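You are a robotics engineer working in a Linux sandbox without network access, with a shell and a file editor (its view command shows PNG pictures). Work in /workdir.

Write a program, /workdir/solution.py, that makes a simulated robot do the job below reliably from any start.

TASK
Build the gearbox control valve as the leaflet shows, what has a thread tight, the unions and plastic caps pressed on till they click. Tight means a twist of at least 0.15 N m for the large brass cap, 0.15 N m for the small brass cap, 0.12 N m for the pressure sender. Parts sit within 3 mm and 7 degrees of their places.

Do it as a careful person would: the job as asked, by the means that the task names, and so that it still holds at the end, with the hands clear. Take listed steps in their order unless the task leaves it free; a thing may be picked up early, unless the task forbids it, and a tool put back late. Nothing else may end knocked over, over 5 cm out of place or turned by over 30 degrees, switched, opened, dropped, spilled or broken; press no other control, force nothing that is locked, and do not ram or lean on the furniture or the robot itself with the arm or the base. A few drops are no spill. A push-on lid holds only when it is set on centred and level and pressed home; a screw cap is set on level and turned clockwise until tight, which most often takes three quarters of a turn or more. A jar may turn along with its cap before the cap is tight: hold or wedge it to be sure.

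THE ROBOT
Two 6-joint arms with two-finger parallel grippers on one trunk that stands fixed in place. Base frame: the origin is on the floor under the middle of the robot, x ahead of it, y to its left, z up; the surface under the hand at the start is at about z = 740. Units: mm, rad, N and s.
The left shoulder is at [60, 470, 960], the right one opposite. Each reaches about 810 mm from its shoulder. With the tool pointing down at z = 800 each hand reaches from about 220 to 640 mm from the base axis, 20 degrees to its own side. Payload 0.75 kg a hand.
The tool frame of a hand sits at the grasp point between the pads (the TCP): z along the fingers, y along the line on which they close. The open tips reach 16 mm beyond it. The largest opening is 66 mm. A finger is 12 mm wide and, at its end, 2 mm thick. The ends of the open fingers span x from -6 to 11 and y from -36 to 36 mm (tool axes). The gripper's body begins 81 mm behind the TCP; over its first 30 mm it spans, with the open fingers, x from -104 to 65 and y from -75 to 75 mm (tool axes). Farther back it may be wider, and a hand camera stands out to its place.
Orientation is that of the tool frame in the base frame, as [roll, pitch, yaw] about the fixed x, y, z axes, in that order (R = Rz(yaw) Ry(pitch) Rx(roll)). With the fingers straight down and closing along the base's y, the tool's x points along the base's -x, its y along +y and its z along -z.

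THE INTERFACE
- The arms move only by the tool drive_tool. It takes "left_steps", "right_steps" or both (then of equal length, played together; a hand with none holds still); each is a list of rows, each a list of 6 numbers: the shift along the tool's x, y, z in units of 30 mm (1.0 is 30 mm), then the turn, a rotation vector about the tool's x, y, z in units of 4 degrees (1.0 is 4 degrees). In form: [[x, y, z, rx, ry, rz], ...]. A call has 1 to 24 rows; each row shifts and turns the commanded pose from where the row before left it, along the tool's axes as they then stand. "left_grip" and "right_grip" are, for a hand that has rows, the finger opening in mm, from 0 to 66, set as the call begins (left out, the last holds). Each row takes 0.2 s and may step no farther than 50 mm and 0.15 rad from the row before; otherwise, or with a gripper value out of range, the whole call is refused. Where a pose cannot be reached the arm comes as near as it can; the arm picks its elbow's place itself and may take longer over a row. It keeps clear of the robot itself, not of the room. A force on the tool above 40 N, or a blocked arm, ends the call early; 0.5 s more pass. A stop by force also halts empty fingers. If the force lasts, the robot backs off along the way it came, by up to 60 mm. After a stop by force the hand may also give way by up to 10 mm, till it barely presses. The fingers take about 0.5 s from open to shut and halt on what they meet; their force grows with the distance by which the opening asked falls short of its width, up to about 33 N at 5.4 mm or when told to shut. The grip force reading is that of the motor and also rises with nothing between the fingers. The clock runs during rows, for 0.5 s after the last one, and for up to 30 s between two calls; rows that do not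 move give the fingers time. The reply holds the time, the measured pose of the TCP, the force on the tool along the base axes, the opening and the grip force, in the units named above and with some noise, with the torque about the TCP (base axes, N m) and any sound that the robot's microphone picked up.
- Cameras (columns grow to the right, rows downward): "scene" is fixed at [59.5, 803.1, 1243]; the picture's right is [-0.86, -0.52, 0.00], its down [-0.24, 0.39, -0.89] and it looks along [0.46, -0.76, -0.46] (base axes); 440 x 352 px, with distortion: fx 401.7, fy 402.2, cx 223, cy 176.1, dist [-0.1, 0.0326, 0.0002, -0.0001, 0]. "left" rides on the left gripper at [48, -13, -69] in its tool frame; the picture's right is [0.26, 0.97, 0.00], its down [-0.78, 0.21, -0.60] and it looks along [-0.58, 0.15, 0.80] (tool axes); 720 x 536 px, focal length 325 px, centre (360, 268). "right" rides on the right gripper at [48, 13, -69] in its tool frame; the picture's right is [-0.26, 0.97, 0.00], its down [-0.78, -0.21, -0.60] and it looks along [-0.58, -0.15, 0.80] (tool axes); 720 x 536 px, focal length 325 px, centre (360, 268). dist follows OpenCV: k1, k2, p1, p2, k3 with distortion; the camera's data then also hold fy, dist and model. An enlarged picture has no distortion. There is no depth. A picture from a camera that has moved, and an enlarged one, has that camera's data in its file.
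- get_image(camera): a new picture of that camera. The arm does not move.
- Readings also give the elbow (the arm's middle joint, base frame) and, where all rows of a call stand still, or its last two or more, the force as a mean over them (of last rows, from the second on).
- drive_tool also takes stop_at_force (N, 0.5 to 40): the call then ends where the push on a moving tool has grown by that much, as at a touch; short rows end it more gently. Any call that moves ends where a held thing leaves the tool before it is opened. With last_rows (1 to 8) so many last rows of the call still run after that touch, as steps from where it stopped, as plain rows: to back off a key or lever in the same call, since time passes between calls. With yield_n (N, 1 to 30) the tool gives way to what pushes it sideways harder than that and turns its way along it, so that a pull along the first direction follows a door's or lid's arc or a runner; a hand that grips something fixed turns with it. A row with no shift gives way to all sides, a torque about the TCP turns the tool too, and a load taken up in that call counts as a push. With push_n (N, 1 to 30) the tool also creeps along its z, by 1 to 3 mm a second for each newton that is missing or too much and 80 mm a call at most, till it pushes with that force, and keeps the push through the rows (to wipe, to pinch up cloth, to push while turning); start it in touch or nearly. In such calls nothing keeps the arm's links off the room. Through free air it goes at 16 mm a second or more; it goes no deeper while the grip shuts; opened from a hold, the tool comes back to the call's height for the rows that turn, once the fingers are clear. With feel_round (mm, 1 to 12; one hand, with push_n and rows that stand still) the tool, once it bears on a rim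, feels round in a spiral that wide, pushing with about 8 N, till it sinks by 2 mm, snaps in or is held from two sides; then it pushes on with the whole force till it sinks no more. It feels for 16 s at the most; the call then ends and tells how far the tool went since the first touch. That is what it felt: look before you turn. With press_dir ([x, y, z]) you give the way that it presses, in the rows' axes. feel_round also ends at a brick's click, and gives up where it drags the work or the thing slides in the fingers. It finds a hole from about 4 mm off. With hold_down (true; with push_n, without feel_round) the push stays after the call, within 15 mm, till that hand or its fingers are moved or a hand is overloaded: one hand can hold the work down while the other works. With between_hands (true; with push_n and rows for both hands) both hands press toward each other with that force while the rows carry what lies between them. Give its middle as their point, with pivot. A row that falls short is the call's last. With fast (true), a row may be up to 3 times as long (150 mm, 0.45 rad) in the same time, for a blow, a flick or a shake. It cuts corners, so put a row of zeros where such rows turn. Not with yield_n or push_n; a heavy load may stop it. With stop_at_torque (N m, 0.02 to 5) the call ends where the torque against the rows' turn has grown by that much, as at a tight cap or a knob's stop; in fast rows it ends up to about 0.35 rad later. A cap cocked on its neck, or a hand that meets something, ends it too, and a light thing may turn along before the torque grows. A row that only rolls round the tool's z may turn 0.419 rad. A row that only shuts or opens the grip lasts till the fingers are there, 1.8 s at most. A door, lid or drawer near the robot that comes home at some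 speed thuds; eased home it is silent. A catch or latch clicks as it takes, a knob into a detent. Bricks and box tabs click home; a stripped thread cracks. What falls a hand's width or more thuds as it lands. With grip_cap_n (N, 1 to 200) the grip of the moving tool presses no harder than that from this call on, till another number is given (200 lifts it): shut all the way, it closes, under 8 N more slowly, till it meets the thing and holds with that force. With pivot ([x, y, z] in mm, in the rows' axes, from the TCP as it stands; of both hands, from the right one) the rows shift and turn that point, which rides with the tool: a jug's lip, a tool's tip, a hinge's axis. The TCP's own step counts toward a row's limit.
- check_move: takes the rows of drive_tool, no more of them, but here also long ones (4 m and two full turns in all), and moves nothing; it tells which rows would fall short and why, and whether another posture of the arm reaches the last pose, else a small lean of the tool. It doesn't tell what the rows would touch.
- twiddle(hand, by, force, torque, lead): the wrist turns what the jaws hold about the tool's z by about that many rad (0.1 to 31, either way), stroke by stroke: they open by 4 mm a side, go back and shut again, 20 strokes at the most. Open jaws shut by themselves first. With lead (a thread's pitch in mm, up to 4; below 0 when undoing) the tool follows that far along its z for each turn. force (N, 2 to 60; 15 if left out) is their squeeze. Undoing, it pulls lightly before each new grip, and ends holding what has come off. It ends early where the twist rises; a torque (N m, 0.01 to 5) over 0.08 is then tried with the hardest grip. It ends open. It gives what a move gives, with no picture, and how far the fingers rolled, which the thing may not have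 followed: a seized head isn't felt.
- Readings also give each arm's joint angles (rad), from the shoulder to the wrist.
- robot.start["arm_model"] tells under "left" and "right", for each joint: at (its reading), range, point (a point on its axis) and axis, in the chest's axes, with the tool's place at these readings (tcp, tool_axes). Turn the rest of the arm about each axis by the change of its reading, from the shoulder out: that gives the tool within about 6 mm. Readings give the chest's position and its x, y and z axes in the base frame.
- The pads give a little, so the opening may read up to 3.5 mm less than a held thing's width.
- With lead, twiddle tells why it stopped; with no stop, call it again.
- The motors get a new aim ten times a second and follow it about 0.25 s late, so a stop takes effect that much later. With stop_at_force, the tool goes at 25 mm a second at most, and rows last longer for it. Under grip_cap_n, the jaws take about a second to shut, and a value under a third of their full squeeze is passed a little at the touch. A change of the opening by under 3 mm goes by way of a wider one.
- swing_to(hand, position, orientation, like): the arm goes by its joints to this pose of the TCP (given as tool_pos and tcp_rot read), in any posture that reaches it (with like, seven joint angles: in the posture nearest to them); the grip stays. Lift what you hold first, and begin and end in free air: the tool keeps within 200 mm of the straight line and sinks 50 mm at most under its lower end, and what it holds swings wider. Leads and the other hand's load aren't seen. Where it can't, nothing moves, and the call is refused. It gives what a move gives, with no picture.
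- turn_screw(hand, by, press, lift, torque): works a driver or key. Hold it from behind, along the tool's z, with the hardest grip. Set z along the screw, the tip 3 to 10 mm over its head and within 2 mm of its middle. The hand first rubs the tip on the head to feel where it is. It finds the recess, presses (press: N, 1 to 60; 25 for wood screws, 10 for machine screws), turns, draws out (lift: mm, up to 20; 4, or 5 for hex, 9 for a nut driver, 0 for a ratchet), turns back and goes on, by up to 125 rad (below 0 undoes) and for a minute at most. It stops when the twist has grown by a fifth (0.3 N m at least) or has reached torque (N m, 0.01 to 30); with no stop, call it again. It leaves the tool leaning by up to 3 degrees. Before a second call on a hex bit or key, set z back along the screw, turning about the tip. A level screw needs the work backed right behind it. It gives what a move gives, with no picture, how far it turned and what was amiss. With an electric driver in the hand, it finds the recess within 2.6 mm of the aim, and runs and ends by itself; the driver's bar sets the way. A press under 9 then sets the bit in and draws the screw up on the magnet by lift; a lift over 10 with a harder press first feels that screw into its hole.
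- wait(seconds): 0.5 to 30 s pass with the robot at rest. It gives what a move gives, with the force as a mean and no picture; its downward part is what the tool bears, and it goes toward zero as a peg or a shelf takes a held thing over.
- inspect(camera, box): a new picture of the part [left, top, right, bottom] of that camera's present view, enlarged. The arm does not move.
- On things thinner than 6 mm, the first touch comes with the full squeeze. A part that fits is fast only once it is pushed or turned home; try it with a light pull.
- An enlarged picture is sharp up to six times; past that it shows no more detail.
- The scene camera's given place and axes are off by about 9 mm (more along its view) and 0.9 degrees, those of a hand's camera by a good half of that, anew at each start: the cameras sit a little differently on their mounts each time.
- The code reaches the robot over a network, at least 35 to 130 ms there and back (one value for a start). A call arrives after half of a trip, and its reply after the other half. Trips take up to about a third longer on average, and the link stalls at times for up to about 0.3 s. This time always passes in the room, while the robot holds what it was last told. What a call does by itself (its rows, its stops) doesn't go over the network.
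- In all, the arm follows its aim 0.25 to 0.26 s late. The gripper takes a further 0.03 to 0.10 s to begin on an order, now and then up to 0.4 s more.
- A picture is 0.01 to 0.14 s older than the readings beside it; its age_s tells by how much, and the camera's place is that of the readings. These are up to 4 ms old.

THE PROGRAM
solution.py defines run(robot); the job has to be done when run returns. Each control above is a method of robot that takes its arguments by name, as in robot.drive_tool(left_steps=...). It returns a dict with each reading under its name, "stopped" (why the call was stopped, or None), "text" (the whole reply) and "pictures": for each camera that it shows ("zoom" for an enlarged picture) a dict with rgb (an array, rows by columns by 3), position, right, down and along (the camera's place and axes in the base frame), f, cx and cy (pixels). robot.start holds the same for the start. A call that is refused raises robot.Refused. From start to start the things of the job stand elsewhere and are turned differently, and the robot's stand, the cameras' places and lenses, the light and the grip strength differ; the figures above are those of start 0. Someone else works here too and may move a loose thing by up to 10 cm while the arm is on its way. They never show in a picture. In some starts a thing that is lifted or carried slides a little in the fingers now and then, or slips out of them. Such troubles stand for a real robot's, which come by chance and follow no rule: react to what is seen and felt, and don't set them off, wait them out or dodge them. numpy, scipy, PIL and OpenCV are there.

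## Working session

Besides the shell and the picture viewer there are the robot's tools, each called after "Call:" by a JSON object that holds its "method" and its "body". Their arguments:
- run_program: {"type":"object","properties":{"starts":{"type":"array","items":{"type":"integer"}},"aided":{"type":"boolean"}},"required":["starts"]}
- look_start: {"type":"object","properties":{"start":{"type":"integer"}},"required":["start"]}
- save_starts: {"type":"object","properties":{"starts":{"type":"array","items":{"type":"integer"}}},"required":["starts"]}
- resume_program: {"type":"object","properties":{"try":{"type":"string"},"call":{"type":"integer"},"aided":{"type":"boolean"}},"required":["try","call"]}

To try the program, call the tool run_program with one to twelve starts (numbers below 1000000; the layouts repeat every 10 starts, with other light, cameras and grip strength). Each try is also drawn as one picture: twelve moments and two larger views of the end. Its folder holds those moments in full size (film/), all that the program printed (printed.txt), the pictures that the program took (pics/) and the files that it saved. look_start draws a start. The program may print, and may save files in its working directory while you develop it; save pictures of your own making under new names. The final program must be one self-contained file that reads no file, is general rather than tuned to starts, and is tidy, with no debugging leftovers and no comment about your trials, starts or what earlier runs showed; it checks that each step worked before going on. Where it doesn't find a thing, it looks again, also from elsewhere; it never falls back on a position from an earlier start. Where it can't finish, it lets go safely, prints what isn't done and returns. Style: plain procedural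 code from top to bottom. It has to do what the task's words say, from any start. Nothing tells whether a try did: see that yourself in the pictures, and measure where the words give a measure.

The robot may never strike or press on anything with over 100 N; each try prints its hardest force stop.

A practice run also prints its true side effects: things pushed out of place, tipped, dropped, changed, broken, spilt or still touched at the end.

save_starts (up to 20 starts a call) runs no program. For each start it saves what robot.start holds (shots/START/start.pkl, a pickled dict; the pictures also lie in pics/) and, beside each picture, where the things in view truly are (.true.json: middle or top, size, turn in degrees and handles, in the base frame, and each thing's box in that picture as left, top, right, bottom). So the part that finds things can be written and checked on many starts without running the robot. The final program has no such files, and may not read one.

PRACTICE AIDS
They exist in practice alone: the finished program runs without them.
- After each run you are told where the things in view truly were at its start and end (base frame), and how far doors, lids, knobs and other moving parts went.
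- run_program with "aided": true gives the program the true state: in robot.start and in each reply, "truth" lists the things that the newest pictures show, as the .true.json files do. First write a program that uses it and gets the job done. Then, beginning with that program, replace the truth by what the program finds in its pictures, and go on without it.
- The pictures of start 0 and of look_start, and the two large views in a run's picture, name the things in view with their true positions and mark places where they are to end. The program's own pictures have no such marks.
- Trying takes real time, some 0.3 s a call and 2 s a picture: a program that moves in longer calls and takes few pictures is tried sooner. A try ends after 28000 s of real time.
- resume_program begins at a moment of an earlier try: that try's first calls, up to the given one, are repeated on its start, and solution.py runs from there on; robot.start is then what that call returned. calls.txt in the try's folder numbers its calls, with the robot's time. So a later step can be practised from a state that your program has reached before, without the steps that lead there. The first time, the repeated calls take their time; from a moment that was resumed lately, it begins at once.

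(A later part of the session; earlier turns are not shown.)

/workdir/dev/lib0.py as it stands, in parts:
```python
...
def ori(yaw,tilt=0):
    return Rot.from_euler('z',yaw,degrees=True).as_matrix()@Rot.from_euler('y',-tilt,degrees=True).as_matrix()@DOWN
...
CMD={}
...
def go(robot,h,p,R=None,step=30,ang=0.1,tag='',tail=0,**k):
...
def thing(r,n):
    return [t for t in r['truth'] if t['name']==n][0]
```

View /workdir/m.png

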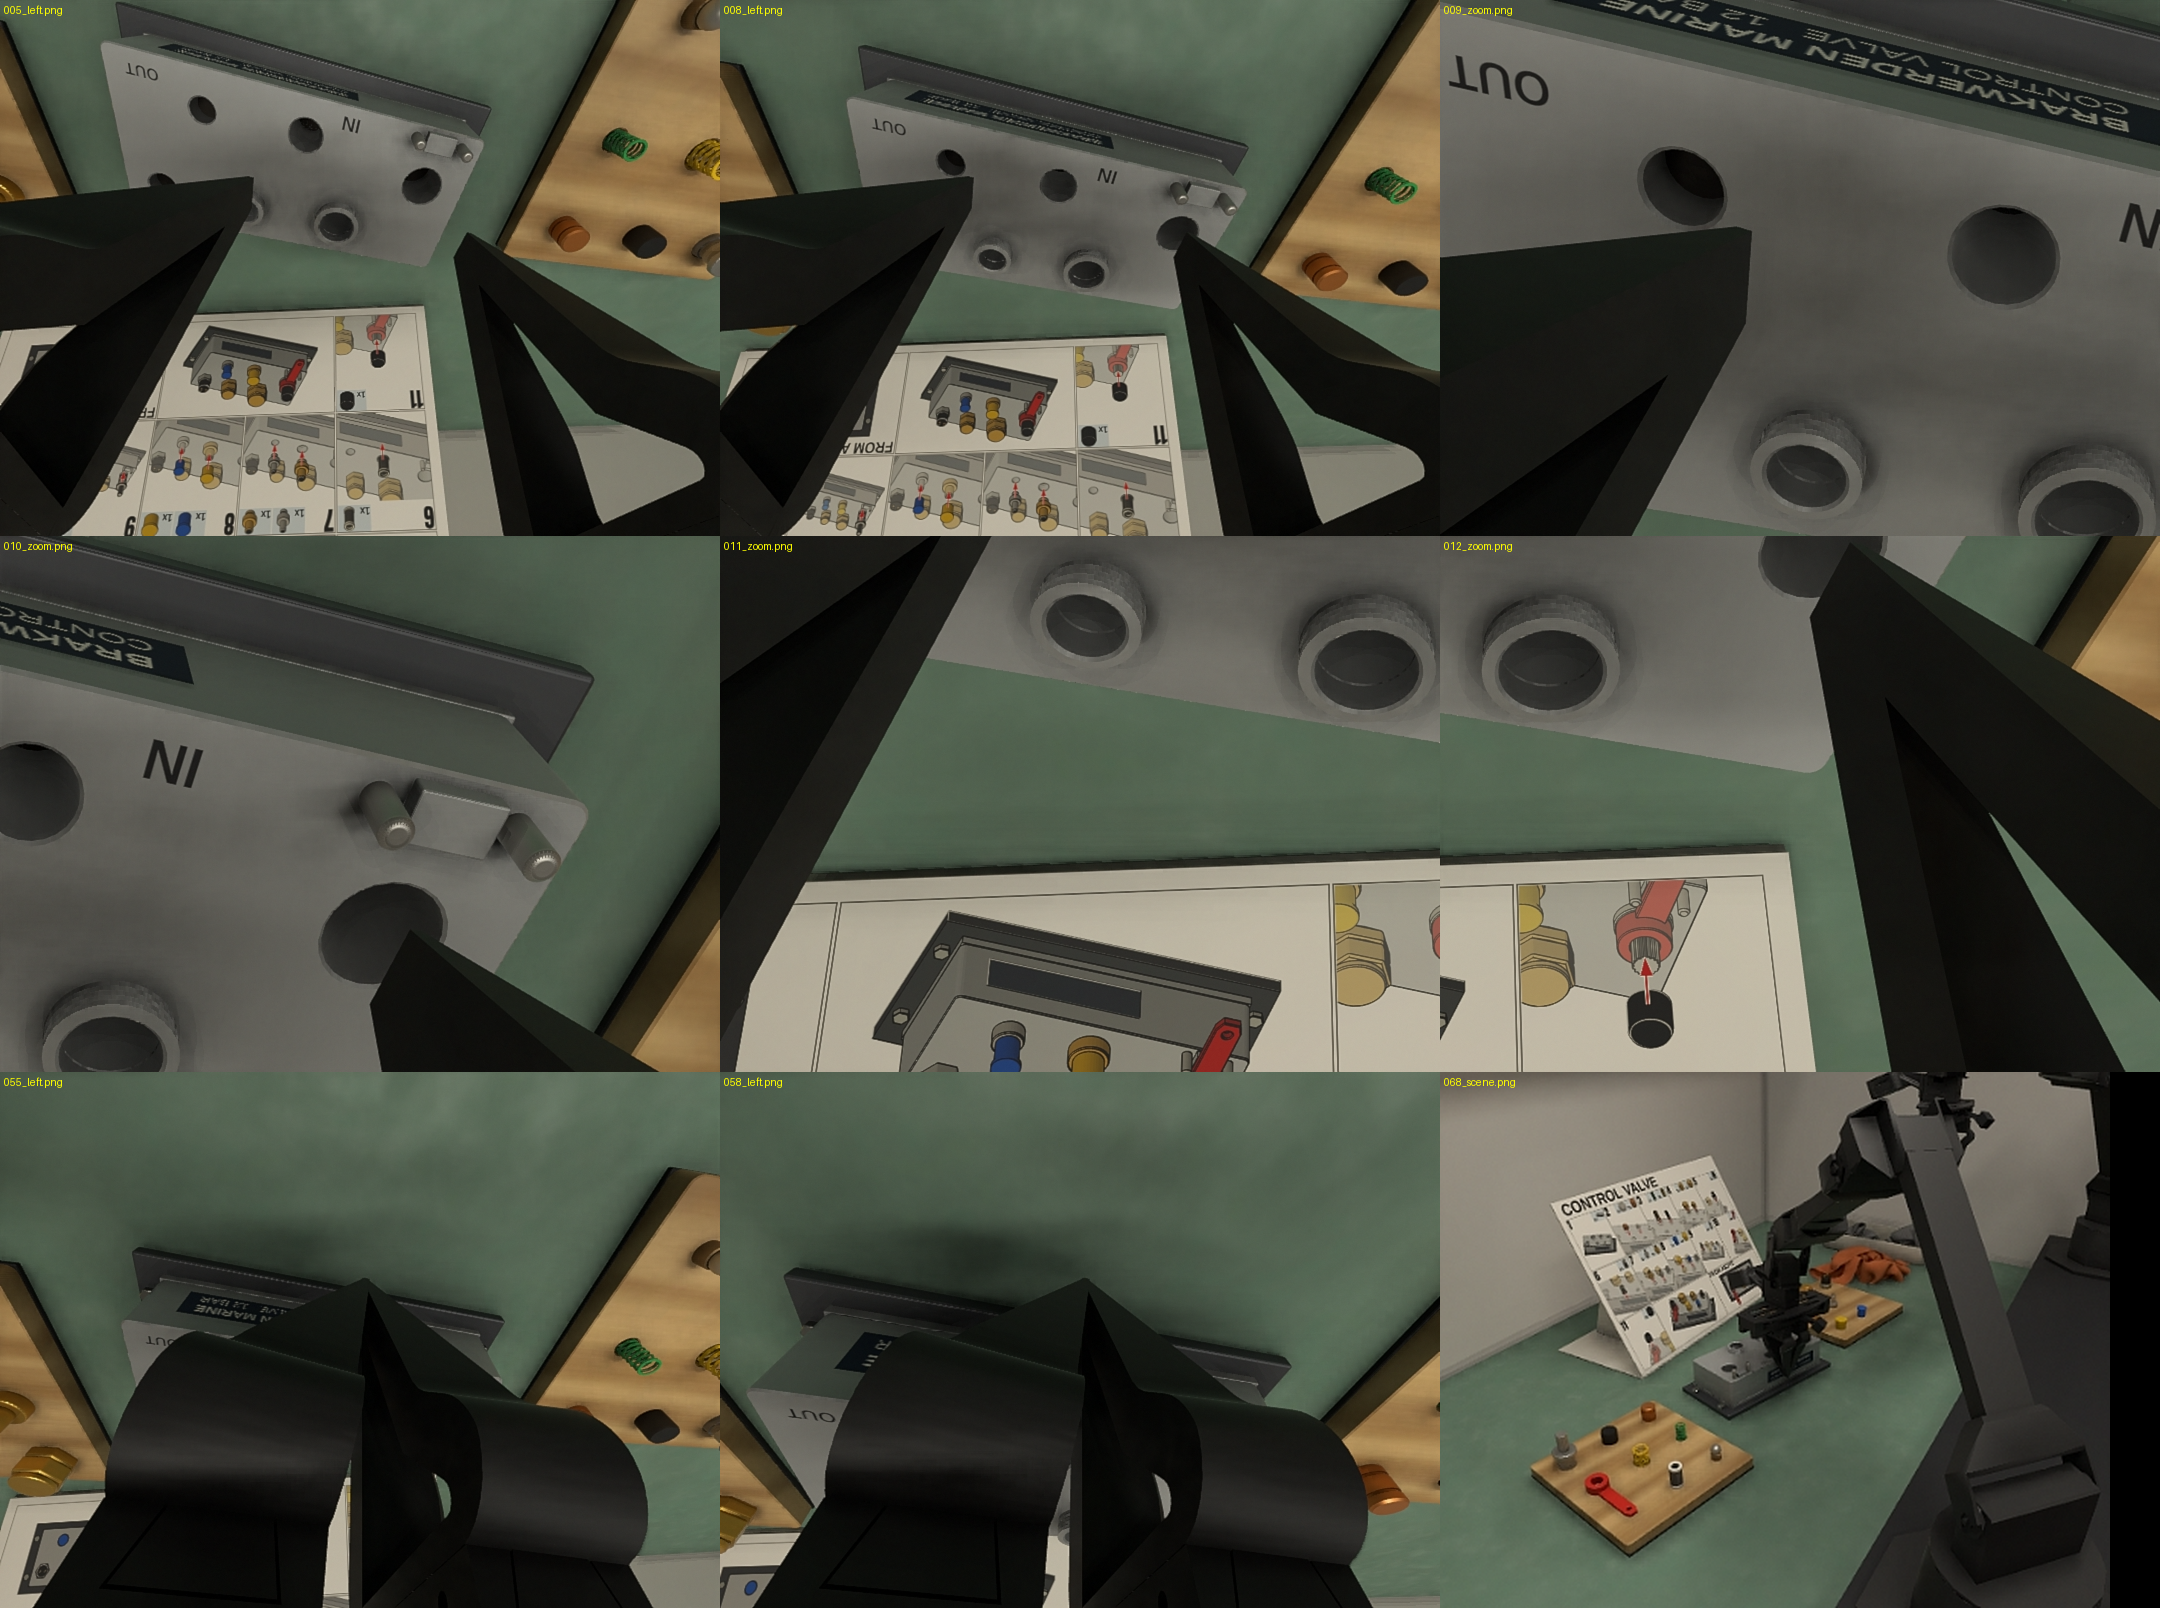

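```bash
cd /workdir; cat > dev/e2.py <<'E'
def main(robot):
    h='left'
    go(robot,h,[440,215,860],ori(-15),grip=0)
    go(robot,h,[440,205,783],ori(-15),grip=0)
    for i in range(14):
        r=go(robot,h,CMD[h][0]+np.array([.966,-.259,0])*4,tag='push',tail=2)
        print(thing(r,'valve block')['centre'],thing(r,'valve block')['yaw'])
        if np.linalg.norm(r['left_wrist_force'])>28 or r['stopped']:break
    r=robot.get_image(camera='scene');print(thing(r,'valve block'))
    go(robot,h,[430,205,790])
    go(robot,h,[430,205,880])
E
cat dev/lib0.py dev/e2.py > solution.py
cat > dev/fk.py <<'E'
import numpy as np,pickle,glob
from scipy.spatial.transform import Rotation as Rot
np.set_printoptions(precision=3,suppress=True,linewidth=170)
def Rz(a):return Rot.from_rotvec([0,0,a]).as_matrix()
def Ry(a):return Rot.from_rotvec([0,a,0]).as_matrix()
def Rx(a):return Rot.from_rotvec([a,0,0]).as_matrix()
for s in (0,3,7):
  d=pickle.load(open(f'shots/{s}/start.pkl','rb'))
  for h in ('left','right'):
    m=d['arm_model'][h];P=np.array(m['point']);A=np.array(m['axis']);q=m['at']
    print(h,q,np.linalg.norm(P[3]-P[1]),np.linalg.norm(P[5]-P[3]),np.linalg.norm(m['tcp']-P[5]))
    # zero pose
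    pts=list(P)+[np.array(m['tcp'])];ax=list(A);T=np.array(m['tool_axes']).T
    for j in range(7):
        if j==2:continue
        R=Rot.from_rotvec(-q[j]*ax[j]/np.linalg.norm(ax[j])).as_matrix()
        for k in range(j+1,8):pts[k]=pts[j]+R@(pts[k]-pts[j])
        for k in range(j+1,7):ax[k]=R@ax[k]
        T=R@T
    if s==0:print(np.hstack([pts[:7],ax]));print(pts[7]);print(T)
E
python3 dev/fk.py
```

```text
left [0.53651, 0.0932, 0.0, 1.55003, 0.0014, 1.51023, 0.53529] 305.8846351159208 300.0018999939834 199.8130626360549
[[ 60.    470.    -48.      0.      0.     -1.   ]
 [ 60.    470.      0.      0.      1.      0.   ]
 [ 60.    470.      0.      0.      0.      0.   ]
 [119.508 469.952 300.04    0.      1.      0.   ]
 [119.533 470.04  500.056   0.     -0.     -1.   ]
 [119.497 470.015 600.042   0.      1.      0.   ]
 [119.454 470.028 704.849  -0.     -0.     -1.   ]]
[119.419 469.965 799.855]
[[ 1.     0.001 -0.001]
 [-0.001  1.     0.   ]
 [ 0.001 -0.     1.   ]]
right [1.09101, 0.54262, 0.0, 0.78226, 0.00052, 1.8305, 1.08874] 305.81939114451194 300.03763097318307 199.71865210840974
[[  60.    -470.     -48.1      0.       0.       1.   ]
 [  60.    -470.       0.       0.       1.       0.   ]
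 [  60.    -470.       0.       0.       0.       0.   ]
 [ 119.59  -469.941  299.958    0.       1.       0.   ]
 [ 119.59  -469.983  500.003    0.       0.       1.   ]
 [ 119.531 -470.028  599.995    0.       1.      -0.   ]
 [ 119.609 -469.969  704.806    0.      -0.       1.   ]]
[ 119.471 -469.925  799.714]
[[ 1.    -0.001 -0.001]
 [ 0.001  1.    -0.   ]
 [ 0.001  0.     1.   ]]
left [0.52517, -0.04136, 0.0, 1.73311, -0.00035, 1.45822, 0.52273] 305.85362512156036 299.9311420976488 199.8062561583095
right [1.0725, 0.40823, 0.0, 1.03358, 0.00035, 1.71391, 1.06989] 305.82454119968855 300.06792564351156 199.71987883032577
left [-0.86795, 0.0452, 0.0, 1.65736, -0.00035, 1.47672, -0.86778] 305.84200169368495 299.961347509975 199.73622605826918
right [1.06901, 0.39322, 0.0, 1.02276, 0.00035, 1.73922, 1.06622] 305.8502574790481 300.0440967591264 199.71865210840977
```

Call:
{"method": "run_program", "body": {"starts": [0], "aided": true}}

```text
start 0: the program ran to its end; ended at 15 s after 12 calls; force stops 0; side effects: none; picture: runs/005_start0/film.png
truly, at the start (base frame, mm): valve block middle [495.0, 118.0, 774.0], turned -105.0 degrees; selector spool middle [579.0, 439.0, 774.0], turned -100.0 degrees; red selector lever middle [487.0, 455.0, 764.0], turned -100.0 degrees; bronze piston middle [556.0, 309.0, 769.0], turned -100.0 degrees; steel ball middle [426.0, 332.0, 772.0], turned -100.0 degrees; yellow spring middle [503.0, 385.0, 761.0], turned -100.0 degrees; green spring middle [491.0, 320.0, 761.0], turned -100.0 degrees; oil strainer middle [438.0, 397.0, 772.0], turned -100.0 degrees; large brass cap middle [576.0, -106.0, 770.0], turned -101.0 degrees; small brass cap middle [564.0, -171.0, 770.0], turned -101.0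 degrees; pressure sender middle [552.0, -236.0, 768.0], turned -101.0 degrees; brass inlet union middle [512.0, -94.0, 765.0], turned -101.0 degrees; steel outlet union middle [499.0, -159.0, 765.0], turned -101.0 degrees; yellow dust cap middle [447.0, -82.0, 767.0], turned -101.0 degrees; blue dust cap middle [435.0, -147.0, 767.0], turned -101.0 degrees; black lever cap middle [568.0, 374.0, 766.0], turned -100.0 degrees
truly, at the end (base frame, mm): valve block middle [495.0, 118.0, 774.0], turned -105.0 degrees; selector spool middle [579.0, 439.0, 774.0], turned -100.0 degrees; red selector lever middle [487.0, 455.0, 764.0], turned -100.0 degrees; bronze piston middle [556.0, 309.0, 769.0], turned -100.0 degrees; steel ball middle [426.0, 332.0, 772.0], turned -100.0 degrees; yellow spring middle [503.0, 385.0, 761.0], turned -100.0 degrees; green spring middle [491.0, 320.0, 761.0], turned -100.0 degrees; oil strainer middle [438.0, 397.0, 772.0], turned -100.0 degrees; large brass cap middle [576.0, -106.0, 770.0], turned -101.0 degrees; small brass cap middle [564.0, -171.0, 770.0], turned -101.0 degrees; pressure sender middle [552.0, -236.0, 768.0], turned -101.0 degrees; brass inlet union middle [512.0, -94.0, 765.0], turned -101.0 degrees; steel outlet union middle [499.0, -159.0, 765.0], turned -101.0 degrees; yellow dust cap middle [447.0, -82.0, 767.0], turned -101.0 degrees; blue dust cap middle [435.0, -147.0, 767.0], turned -101.0 degrees; black lever cap middle [568.0, 374.0, 766.0], turned -100.0 degrees
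 t 2.1 p [439.1 217.7 863.6] e [-0.9  2.7  3.6] er [0.02 0.17 0.41] F [-6.5, 2.5, -0.4] w 0.2 25.6  
 t 3.3 p [444.8 204.7 791.3] e [ 4.8 -0.3  8.3] er [-0.46 -0.47  0.12] F [0.4, -0.7, 1.9] w 0.2 25.6  
push t 4.5 p [444.7 204.2 787.1] e [0.84 0.24 4.1 ] er [-0.26 -0.17  0.13] F [-6.2, 4.6, 0.8] w 0.2 25.5  
[495.0, 118.0, 774.0] -105.0
push t 5.8 p [447.3 202.4 787. ] e [-0.43 -0.53  4.  ] er [-0.15 -0.2   0.13] F [-7.2, 4.6, 1.4] w 0.2 25.5  
[495.0, 118.0, 774.0] -105.0
push t 7.0 p [451.4 201.  787. ] e [-0.19 -0.89  4.  ] er [-0.15 -0.2   0.13] F [-5.3, 3.4, 1.6] w 0.2 26.0  
[495.0, 118.0, 774.0] -105.0
push t 8.2 p [455.2 199.6 786.5] e [-0.26 -1.26  3.5 ] er [-0.15 -0.2   0.01] F [-6.4, 4.1, 0.4] w 0.2 26.0  
[495.0, 118.0, 774.0] -105.0
push t 9.5 p [457.4 199.1 786.3] e [-1.92 -0.72  3.3 ] er [-0.09  0.02  0.01] F [-8.9, 4.9, 1.7] w 0.2 25.8  
[495.0, 118.0, 774.0] -105.0
push t 10.8 p [457.3 198.9 786.4] e [-5.88  0.12  3.4 ] er [0.29 0.75 0.41] F [-19.4, 11.1, 7.8] w 0.2 25.7  
[495.0, 118.0, 774.0] -105.0
push t 12.0 p [457.3 198.8 786.4] e [-9.75  1.05  3.4 ] er [0.74 1.58 0.81] F [-27.8, 15.8, 12.8] w 0.2 26.1  
[495.0, 118.0, 774.0] -105.0
{'name': 'valve block', 'centre': [495.0, 118.0, 774.0], 'size': [220.0, 110.0, 69.0], 'yaw': -105.0, 'tilt': 0, 'foot_top_z': [740.0, 809.0]}
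 t 13.2 p [430.2 207.7 778.3] e [  0.2   2.7 -11.7] er [0.89 1.42 0.12] F [6.7, -4.3, -2.9] w 0.2 25.9  
 t 14.5 p [427.8 207.7 863.8] e [ -2.2   2.7 -16.2] er [1.07 1.67 0.12] F [0.2, 0.4, -3.8] w 0.2 25.4
```

```bash
cd /workdir; cat > dev/kin.py <<'E'
import numpy as np
from scipy.spatial.transform import Rotation as Rot
SHOULDER={'left':np.array([60.,470,960]),'right':np.array([60.,-470,960])}
UPPER=np.array([59.55,0,300.]);FORE=300.;HAND=199.8
def rz(a):
    c,s=np.cos(a),np.sin(a);return np.array([[c,-s,0],[s,c,0],[0,0,1.]])
def ry(a):
    c,s=np.cos(a),np.sin(a);return np.array([[c,0,s],[0,1.,0],[-s,0,c]])
def fk(h,q):
    R1=rz(q[0]);R3=R1@ry(q[1]+q[2]);R=R3@rz(q[3])@ry(q[4])@rz(q[5])
    return SHOULDER[h]+R1@ry(q[1])@UPPER+R3[:,2]*FORE+R[:,2]*HAND,R
def ik(h,p,R):
    w=p-R[:,2]*HAND-SHOULDER[h];U=np.linalg.norm(UPPER);b=np.arctan2(UPPER[0],UPPER[2])
    d=np.linalg.norm(w);bend=np.arccos(np.clip((d*d-U*U-FORE**2)/(2*U*FORE),-1,1))
    q0=np.arctan2(w[1],w[0]);q1=np.arctan2(np.hypot(w[0],w[1]),w[2])-np.arctan2(FORE*np.sin(bend),U+FORE*np.cos(bend))-b;q2=bend+b
    M=(rz(q0)@ry(q1+q2)).T@R
    return np.array([q0,q1,q2,np.arctan2(M[1,2],M[0,2]),np.arccos(np.clip(M[2,2],-1,1)),np.arctan2(M[2,1],-M[2,0])])
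def pose(r,h):
    return np.array(r[h+'_tool_pos']), Rot.from_euler('xyz',r[h+'_tcp_rot']).as_matrix()
def jread(r,h):
    q=np.array(r[h+'_joint angles'])[[0,1,3,4,5,6]]
    return q*np.array([-1,1,1,-1,1,-1]) if h=='left' else q
E
cat > dev/an1.py <<'E'
import sys,pickle;sys.path.insert(0,'dev')
from kin import *
np.set_printoptions(precision=1,suppress=True,linewidth=170)
L=pickle.load(open(sys.argv[1]+'/log.pkl','rb'));h='left'
p,R=pose(L[0][2],h);last=ik(h,p,R)
for n,k,r in L[1:]:
    if n!='drive_tool':continue
    for row in k[h+'_steps']:
        p=p+R@np.array(row[:3])*30;R=R@Rot.from_rotvec(np.radians(np.array(row[3:])*4)).as_matrix()
    qc=ik(h,p,R);q=ik(h,*pose(r,h))
    print('dcmd',(qc-last)*1e3,'err',(q-qc)*1e3,'fkchk',(q-jread(r,h))*1e3);last=qc
E
python3 dev/an1.py runs/004_start0 | awk 'NR<=22 || NR>=40'
```

```text
dcmd [-125.5  548.5 -402.7    0.3 -157.3  135.7] err [  5.2 -10.5  10.8   0.4  -2.3  -2.1] fkchk [ 0.5 -1.1  1.4  0.4 -2.7 -0. ]
dcmd [0. 0. 0. 0. 0. 0.] err [ 2.5 -9.   6.8  1.2 -1.6 -3. ] fkchk [-0.2 -2.6  2.4  1.2 -2.  -0.9]
dcmd [0. 0. 0. 0. 0. 0.] err [ 2.3 -8.3  5.2  1.2 -0.7 -3.1] fkchk [-0.4 -1.9  0.8  1.2 -1.1 -1.1]
dcmd [0. 0. 0. 0. 0. 0.] err [ 1.6 -8.   4.4  2.6 -0.7 -4.1] fkchk [-0.1 -1.6  2.   2.6 -1.1 -2.1]
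dcmd [-47.    8.4  88.7  -0.  -97.1 -47. ] err [  2.5 -10.6  -6.    2.    2.    1.7] fkchk [-0.2  0.1  0.4 -0.  -0.5 -1.1]
dcmd [ 1.3  2.7 -4.9  0.   2.2  1.3] err [  0.8 -10.8   1.6   1.1  -1.4   0.3] fkchk [-0.6 -0.3  1.  -0.9 -0.7 -1.3]
dcmd [ 1.3  2.8 -5.   0.   2.2  1.3] err [ -0.4 -13.3   6.8   1.1  -4.1  -0.9] fkchk [-0.6 -0.   1.3 -0.9 -1.2 -1.3]
dcmd [ 1.3  2.8 -5.   0.   2.2  1.3] err [ -1.6 -10.3   9.5   1.7  -6.2  -2.3] fkchk [-0.5 -0.3 -1.1 -0.3 -1.1 -1.4]
dcmd [ 1.3  2.8 -5.   0.   2.2  1.3] err [ -3.1 -11.6   9.4   1.7  -4.8  -3.8] fkchk [-0.7  0.2  0.8 -0.3 -0.4 -1.7]
dcmd [ 1.3  2.8 -5.1  0.   2.3  1.3] err [-3.3 -7.6  5.1  2.8 -1.7 -4.3] fkchk [ 0.3  2.  -1.6  0.8  0.9 -2.9]
dcmd [ 1.2  2.8 -5.1  0.   2.3  1.2] err [-2.2 -8.   4.1  2.8 -0.3 -3.2] fkchk [ 0.7  0.4 -0.6  0.8  1.6 -1.6]
dcmd [-1.2 -2.8  5.1 -0.  -2.3 -1.2] err [-0.9 -4.  -3.5  2.8  3.3 -1.9] fkchk [-1.3 -0.4 -2.2  0.8  2.9 -1.5]
dcmd [-1.3 -2.8  5.1 -0.  -2.3 -1.3] err [ 0.4 -1.1 -8.4  2.8  5.3 -0.7] fkchk [-1.3 -0.3 -2.   0.8  2.7 -1.5]
dcmd [-1.3 -2.8  5.  -0.  -2.2 -1.3] err [  1.8   1.6 -12.7   2.8   6.8   0.7] fkchk [-1.1 -0.3 -1.3  0.8  1.9 -1.4]
dcmd [-1.3 -2.8  5.  -0.  -2.2 -1.3] err [ 2.6  4.2 -8.9  2.4  3.6  1.7] fkchk [ 0.4 -0.6 -0.5  0.4 -0.5 -0.7]
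dcmd [-1.3 -2.8  5.  -0.  -2.2 -1.3] err [ 3.4  6.6 -9.2  1.5  3.2  2.7] fkchk [-0.1 -0.8  0.2 -0.5 -1.1 -0.9]
dcmd [-1.3 -2.7  4.9 -0.  -2.2 -1.3] err [ 4.3  9.1 -8.7  2.5  3.   3.3] fkchk [-0.4 -1.1  0.6  0.5  0.4 -1.6]
dcmd [ 1.5 -2.3  4.2  0.  -1.9  1.5] err [  1.2  12.1 -10.9   3.    5.8   0.1] fkchk [ 0.  -0.5 -0.3  1.   1.3 -1.3]
dcmd [ 1.5 -2.3  4.2  0.  -1.9  1.5] err [  0.2  14.5 -11.4   2.1   5.6  -0.7] fkchk [ 0.5 -0.4 -0.6  0.1  0.3 -0.6]
dcmd [ 1.5 -2.3  4.2  0.  -1.9  1.5] err [ -1.6  17.4 -12.7   2.2   6.3  -2.5] fkchk [ 0.1  0.2 -0.8  0.2 -0.8 -0.9]
dcmd [ 1.5 -2.3  4.2  0.  -1.8  1.5] err [ -2.   18.4 -10.7   2.2   3.2  -2.9] fkchk [-0.8 -1.1  1.4  0.2 -1.8 -1.9]
dcmd [ 1.5 -2.3  4.1  0.  -1.8  1.5] err [-2.4 19.5 -6.6  2.8  1.6 -3.4] fkchk [ 0.4 -2.3  2.7  0.8 -3.2 -1.9]
dcmd [ 0.   2.3  2.9  0.  -5.2 -0. ] err [ 1.8  8.2 -7.4  2.   3.5  0.9] fkchk [ 1.1 -0.4  1.1  0.  -0.9  0. ]
dcmd [ 0.   2.3  2.8  0.  -5.1  0. ] err [ 1.5  5.1 -7.1  2.4  0.9  0.6] fkchk [ 0.8 -1.1  2.2  0.4 -1.6 -0.3]
dcmd [ -60.8 -120.1  249.3   -0.  -129.2  -60.8] err [  4.7  32.8 -10.2   2.2   5.9   2.7] fkchk [ 0.2 -1.5  0.5  0.2 -0.8  0. ]
dcmd [  14.5  149.3   13.8    0.  -163.1   14.5] err [-1.2 -9.3 -7.7  2.5  5.6 -4.8] fkchk [-0.2 -0.3  0.7  0.5 -1.2 -2. ]
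dcmd [  4.9  12.4 -24.2   0.   11.8   4.9] err [-1.4 -9.   7.8  2.3 -5.8 -4.9] fkchk [-0.5 -1.6  3.1  0.3 -2.8 -0.2]
dcmd [  4.8  12.6 -24.6   0.   12.    4.8] err [-1.8 -7.   2.6  3.2  0.2 -4.8] fkchk [ 0.9  0.9 -0.7  1.2  1.2 -0.3]
dcmd [  4.7  12.8 -25.1   0.   12.3   4.7] err [-2.2 -8.6  3.   3.2  1.4 -5.2] fkchk [ 0.1 -0.9 -0.4  1.2  0.7 -2. ]
dcmd [  4.6  13.1 -25.6   0.   12.6   4.6] err [-1.4 -9.1  4.8  3.1  0.  -4.3] fkchk [-0.4 -0.3 -0.3  1.1  0.9 -1.4]
dcmd [  4.5  13.3 -26.2   0.   12.8   4.5] err [-0.7 -8.6  3.6  3.1  0.7 -3.5] fkchk [-0.2 -0.5  0.4  1.1 -0.6 -1.2]
dcmd [  4.5  13.6 -26.8   0.   13.1   4.5] err [-1.  -8.   4.9  3.  -1.2 -3.8] fkchk [ 1.  -0.3 -1.   1.  -0.4 -1. ]
dcmd [  4.4  13.9 -27.4   0.   13.5   4.4] err [ -3.8 -11.3  10.3  -1.5  11.5  -8.2] fkchk [ 0.6 -1.6  2.   0.5 -2.2 -2. ]
dcmd [  4.3  14.3 -28.1   0.   13.8   4.3] err [ -7.8 -16.3  20.5  -3.3  20.2 -16.3] fkchk [-1.1 -1.4  1.1 -0.3 -1.7 -2.8]
dcmd [ -51.2 -135.6  245.1   -0.  -109.5  -51.2] err [  4.8  38.5 -19.8   1.9  10.8   3.6] fkchk [ 0.3 -0.2 -1.1 -0.1  1.3  1. ]
```

```bash
cd /workdir; cat >> dev/kin.py <<'E'
def jac(h,q):
    R1=rz(q[0]);R3=R1@ry(q[1]+q[2]);R4=R3@rz(q[3]);R5=R4@ry(q[4])
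    S=SHOULDER[h];E=S+R1@ry(q[1])@UPPER;W=E+R3[:,2]*FORE;T=W+R5[:,2]*HAND
    ax=np.array([R1[:,2],R1[:,1],R1[:,1],R3[:,2],R4[:,1],R5[:,2]])
    return np.vstack([np.cross(ax,T-np.array([S,S,E,W,W,W])).T,ax.T])
E
cat > dev/an2.py <<'E'
import sys,pickle;sys.path.insert(0,'dev')
from kin import *
np.set_printoptions(precision=2,suppress=True,linewidth=170)
E=[];T=[]
for d in sys.argv[1:]:
  L=pickle.load(open(d+'/log.pkl','rb'));h='left'
  p,R=pose(L[0][2],h)
  for n,k,r in L[1:]:
    if n!='drive_tool':continue
    for row in k[h+'_steps']:
        p=p+R@np.array(row[:3])*30;R=R@Rot.from_rotvec(np.radians(np.array(row[3:])*4)).as_matrix()
    qc=ik(h,p,R);q=jread(r,h);J=jac(h,q);J[:3]/=1000
    E.append(q-qc);T.append(J.T@np.r_[r[h+'_wrist_force'],r[h+'_wrist_torque']])
E=np.array(E);T=np.array(T)
for j in range(6):
    A=np.c_[E[:,j],np.ones(len(E))];c=np.linalg.lstsq(A,T[:,j],rcond=None)[0];print(j,c,np.std(A@c-T[:,j]),np.std(T[:,j]),E[:,j].min()*1e3,E[:,j].max()*1e3)
print(np.c_[E*1e3,T][::3])
E
python3 dev/an2.py runs/004_start0 runs/005_start0
cat > dev/e3.py <<'E'
def radial(h,p): return np.degrees(np.arctan2(p[1]-SHOULDER[h][1],p[0]-SHOULDER[h][0]))
def wd(h,p,R): return np.linalg.norm(p-R[:,2]*HAND-SHOULDER[h])
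def main(robot):
    rng=np.random.default_rng(1)
    h='left'
    c=np.array(thing(robot.start,'valve block')['centre'])
    go(robot,'right',[300,-200,1000])
    n=0
    while n<22:
        tgt=np.array([c[0],c[1],795])+rng.uniform(-1,1,3)*[25,70,0]
        tilt=rng.uniform(0,38);yaw=radial(h,tgt)+rng.uniform(-25,40)
        R=ori(yaw,tilt);d=rng.uniform(50,130)
        look=R@np.array([-0.35,0.1,0.93]);p=tgt-look*(d+70)-R@np.array([48,-13,-69])
        if wd(h,p,R)>590 or p[2]<850:continue
        go(robot,h,p,R,tail=2);robot.get_image(camera=h);n+=1
    c=np.array(thing(robot.start,'yellow spring')['centre'])
    n=0
    while n<8:
        tgt=np.array([c[0],c[1],765])+rng.uniform(-1,1,3)*[40,40,0]
        tilt=rng.uniform(0,35);yaw=radial(h,tgt)+rng.uniform(-25,25)
        R=ori(yaw,tilt);d=rng.uniform(80,170)
        look=R@np.array([-0.35,0.1,0.93]);p=tgt-look*(d+70)-R@np.array([48,-13,-69])
        if wd(h,p,R)>590 or p[2]<850:continue
        go(robot,h,p,R,tail=2);robot.get_image(camera=h);n+=1
    go(robot,h,[330,330,950],ori(0))
    h='right'
    c=np.array(thing(robot.start,'steel outlet union')['centre'])
    n=0
    while n<12:
        tgt=np.array([c[0],c[1],765])+rng.uniform(-1,1,3)*[40,40,0]
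        tilt=rng.uniform(0,35);yaw=radial(h,tgt)+rng.uniform(-35,25)
        R=ori(yaw,tilt);d=rng.uniform(70,170)
        look=R@np.array([-0.35,-0.1,0.93]);p=tgt-look*(d+70)-R@np.array([48,13,-69])
        if wd(h,p,R)>590 or p[2]<840:continue
        go(robot,h,p,R,tail=2);robot.get_image(camera=h);n+=1
E
cat dev/kin.py dev/lib0.py dev/e3.py > solution.py
```

```text
0 [48.07 -0.15] 0.3062315201620141 0.33874502086844305 -7.490868544492546 5.52662449662189
1 [7.84 0.26] 0.9348775052293856 0.9416718500650976 -14.956119277418134 38.691150845676425
2 [258.02   1.12] 0.9879850337134439 2.3005818395958517 -20.025389965067085 19.420885081979698
3 [28.4  -0.09] 0.11805782788122221 0.12918038304846544 -5.000000000000001 2.0
4 [67.44  0.49] 1.4534758151489782 1.514873094310538 -5.115913884262913 29.799354121279986
5 [12.55 -0.02] 0.036897509780377404 0.06364814742497198 -18.290256343642007 6.7272366974725495
[[  4.73  -9.4    9.39  -0.     0.42  -2.07  -0.71   1.39   2.95  -0.29   1.92  -0.01]
 [  1.73  -6.4    2.39  -0.     0.42  -2.07  -0.39   0.8    2.44  -0.19   1.68  -0.04]
 [  0.15 -13.27   5.56   2.    -2.89   0.35  -0.43  -0.42   1.05  -0.25   1.02  -0.04]
 [ -3.61  -9.61   6.63   2.    -2.62  -1.41   0.03   1.01   3.02  -0.06   1.94  -0.04]
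 [  1.64  -0.81  -6.42   2.     2.64   0.84  -0.19  -0.78  -0.48  -0.09   0.05  -0.01]
 [  3.42   7.49  -9.41   2.     4.33   3.62   0.04  -0.96  -1.83  -0.    -0.96   0.01]
 [ -0.28  14.9  -10.77   2.     5.28  -0.08  -0.1   -0.82  -2.06  -0.1   -1.23   0.  ]
 [ -2.74  21.83  -9.23   2.     4.81  -1.54   0.08  -0.86  -2.15  -0.01  -1.27  -0.01]
 [  0.75  17.53   3.9    2.    -2.03  -0.05  -0.25   1.28   1.16  -0.11   0.3   -0.03]
 [  5.2   10.57   3.43   2.    -2.59   4.4    0.24   1.23   2.14   0.05   1.1   -0.05]
 [  2.68  12.86   6.31   2.    -1.76   2.88   0.56   1.61   1.89   0.17   0.73   0.02]
 [  2.68  17.56   5.22   2.    -3.37   2.88  -0.21   1.96   2.16  -0.07   0.78  -0.  ]
 [  2.68  15.36   0.19   2.     6.85   2.88  -0.1    0.55   0.6   -0.03   0.34   0.03]
 [  0.68   8.56  -8.55   2.     4.39   0.88   0.12  -0.46  -1.02   0.02  -0.53   0.  ]
 [ -1.01  -8.95  -8.46   2.     6.82  -2.8    0.13  -1.43  -0.98   0.02  -0.06  -0.01]
 [ -2.4   -7.72   3.42   2.     0.71  -3.2    0.14   0.13   1.74   0.02   1.19  -0.01]
 [ -2.03  -7.76   5.98   2.    -0.81  -2.83  -0.44   0.72   2.54  -0.11   1.56  -0.  ]
 [  4.47  38.69 -18.72   2.     9.44   2.67  -0.13   0.45  -1.85  -0.08  -1.39  -0.01]
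 [  2.04  -7.85  -0.29  -2.     4.55   2.25   0.12   0.81   2.58   0.01   1.39   0.  ]
 [ -2.42  -7.42   0.48  -2.     4.35  -1.22  -0.08   0.97   2.57  -0.07   1.36  -0.03]
 [ -7.49 -14.23  13.84  -5.    29.8  -18.29  -0.89  -1.48   7.7   -0.31   5.59  -0.38]]
```

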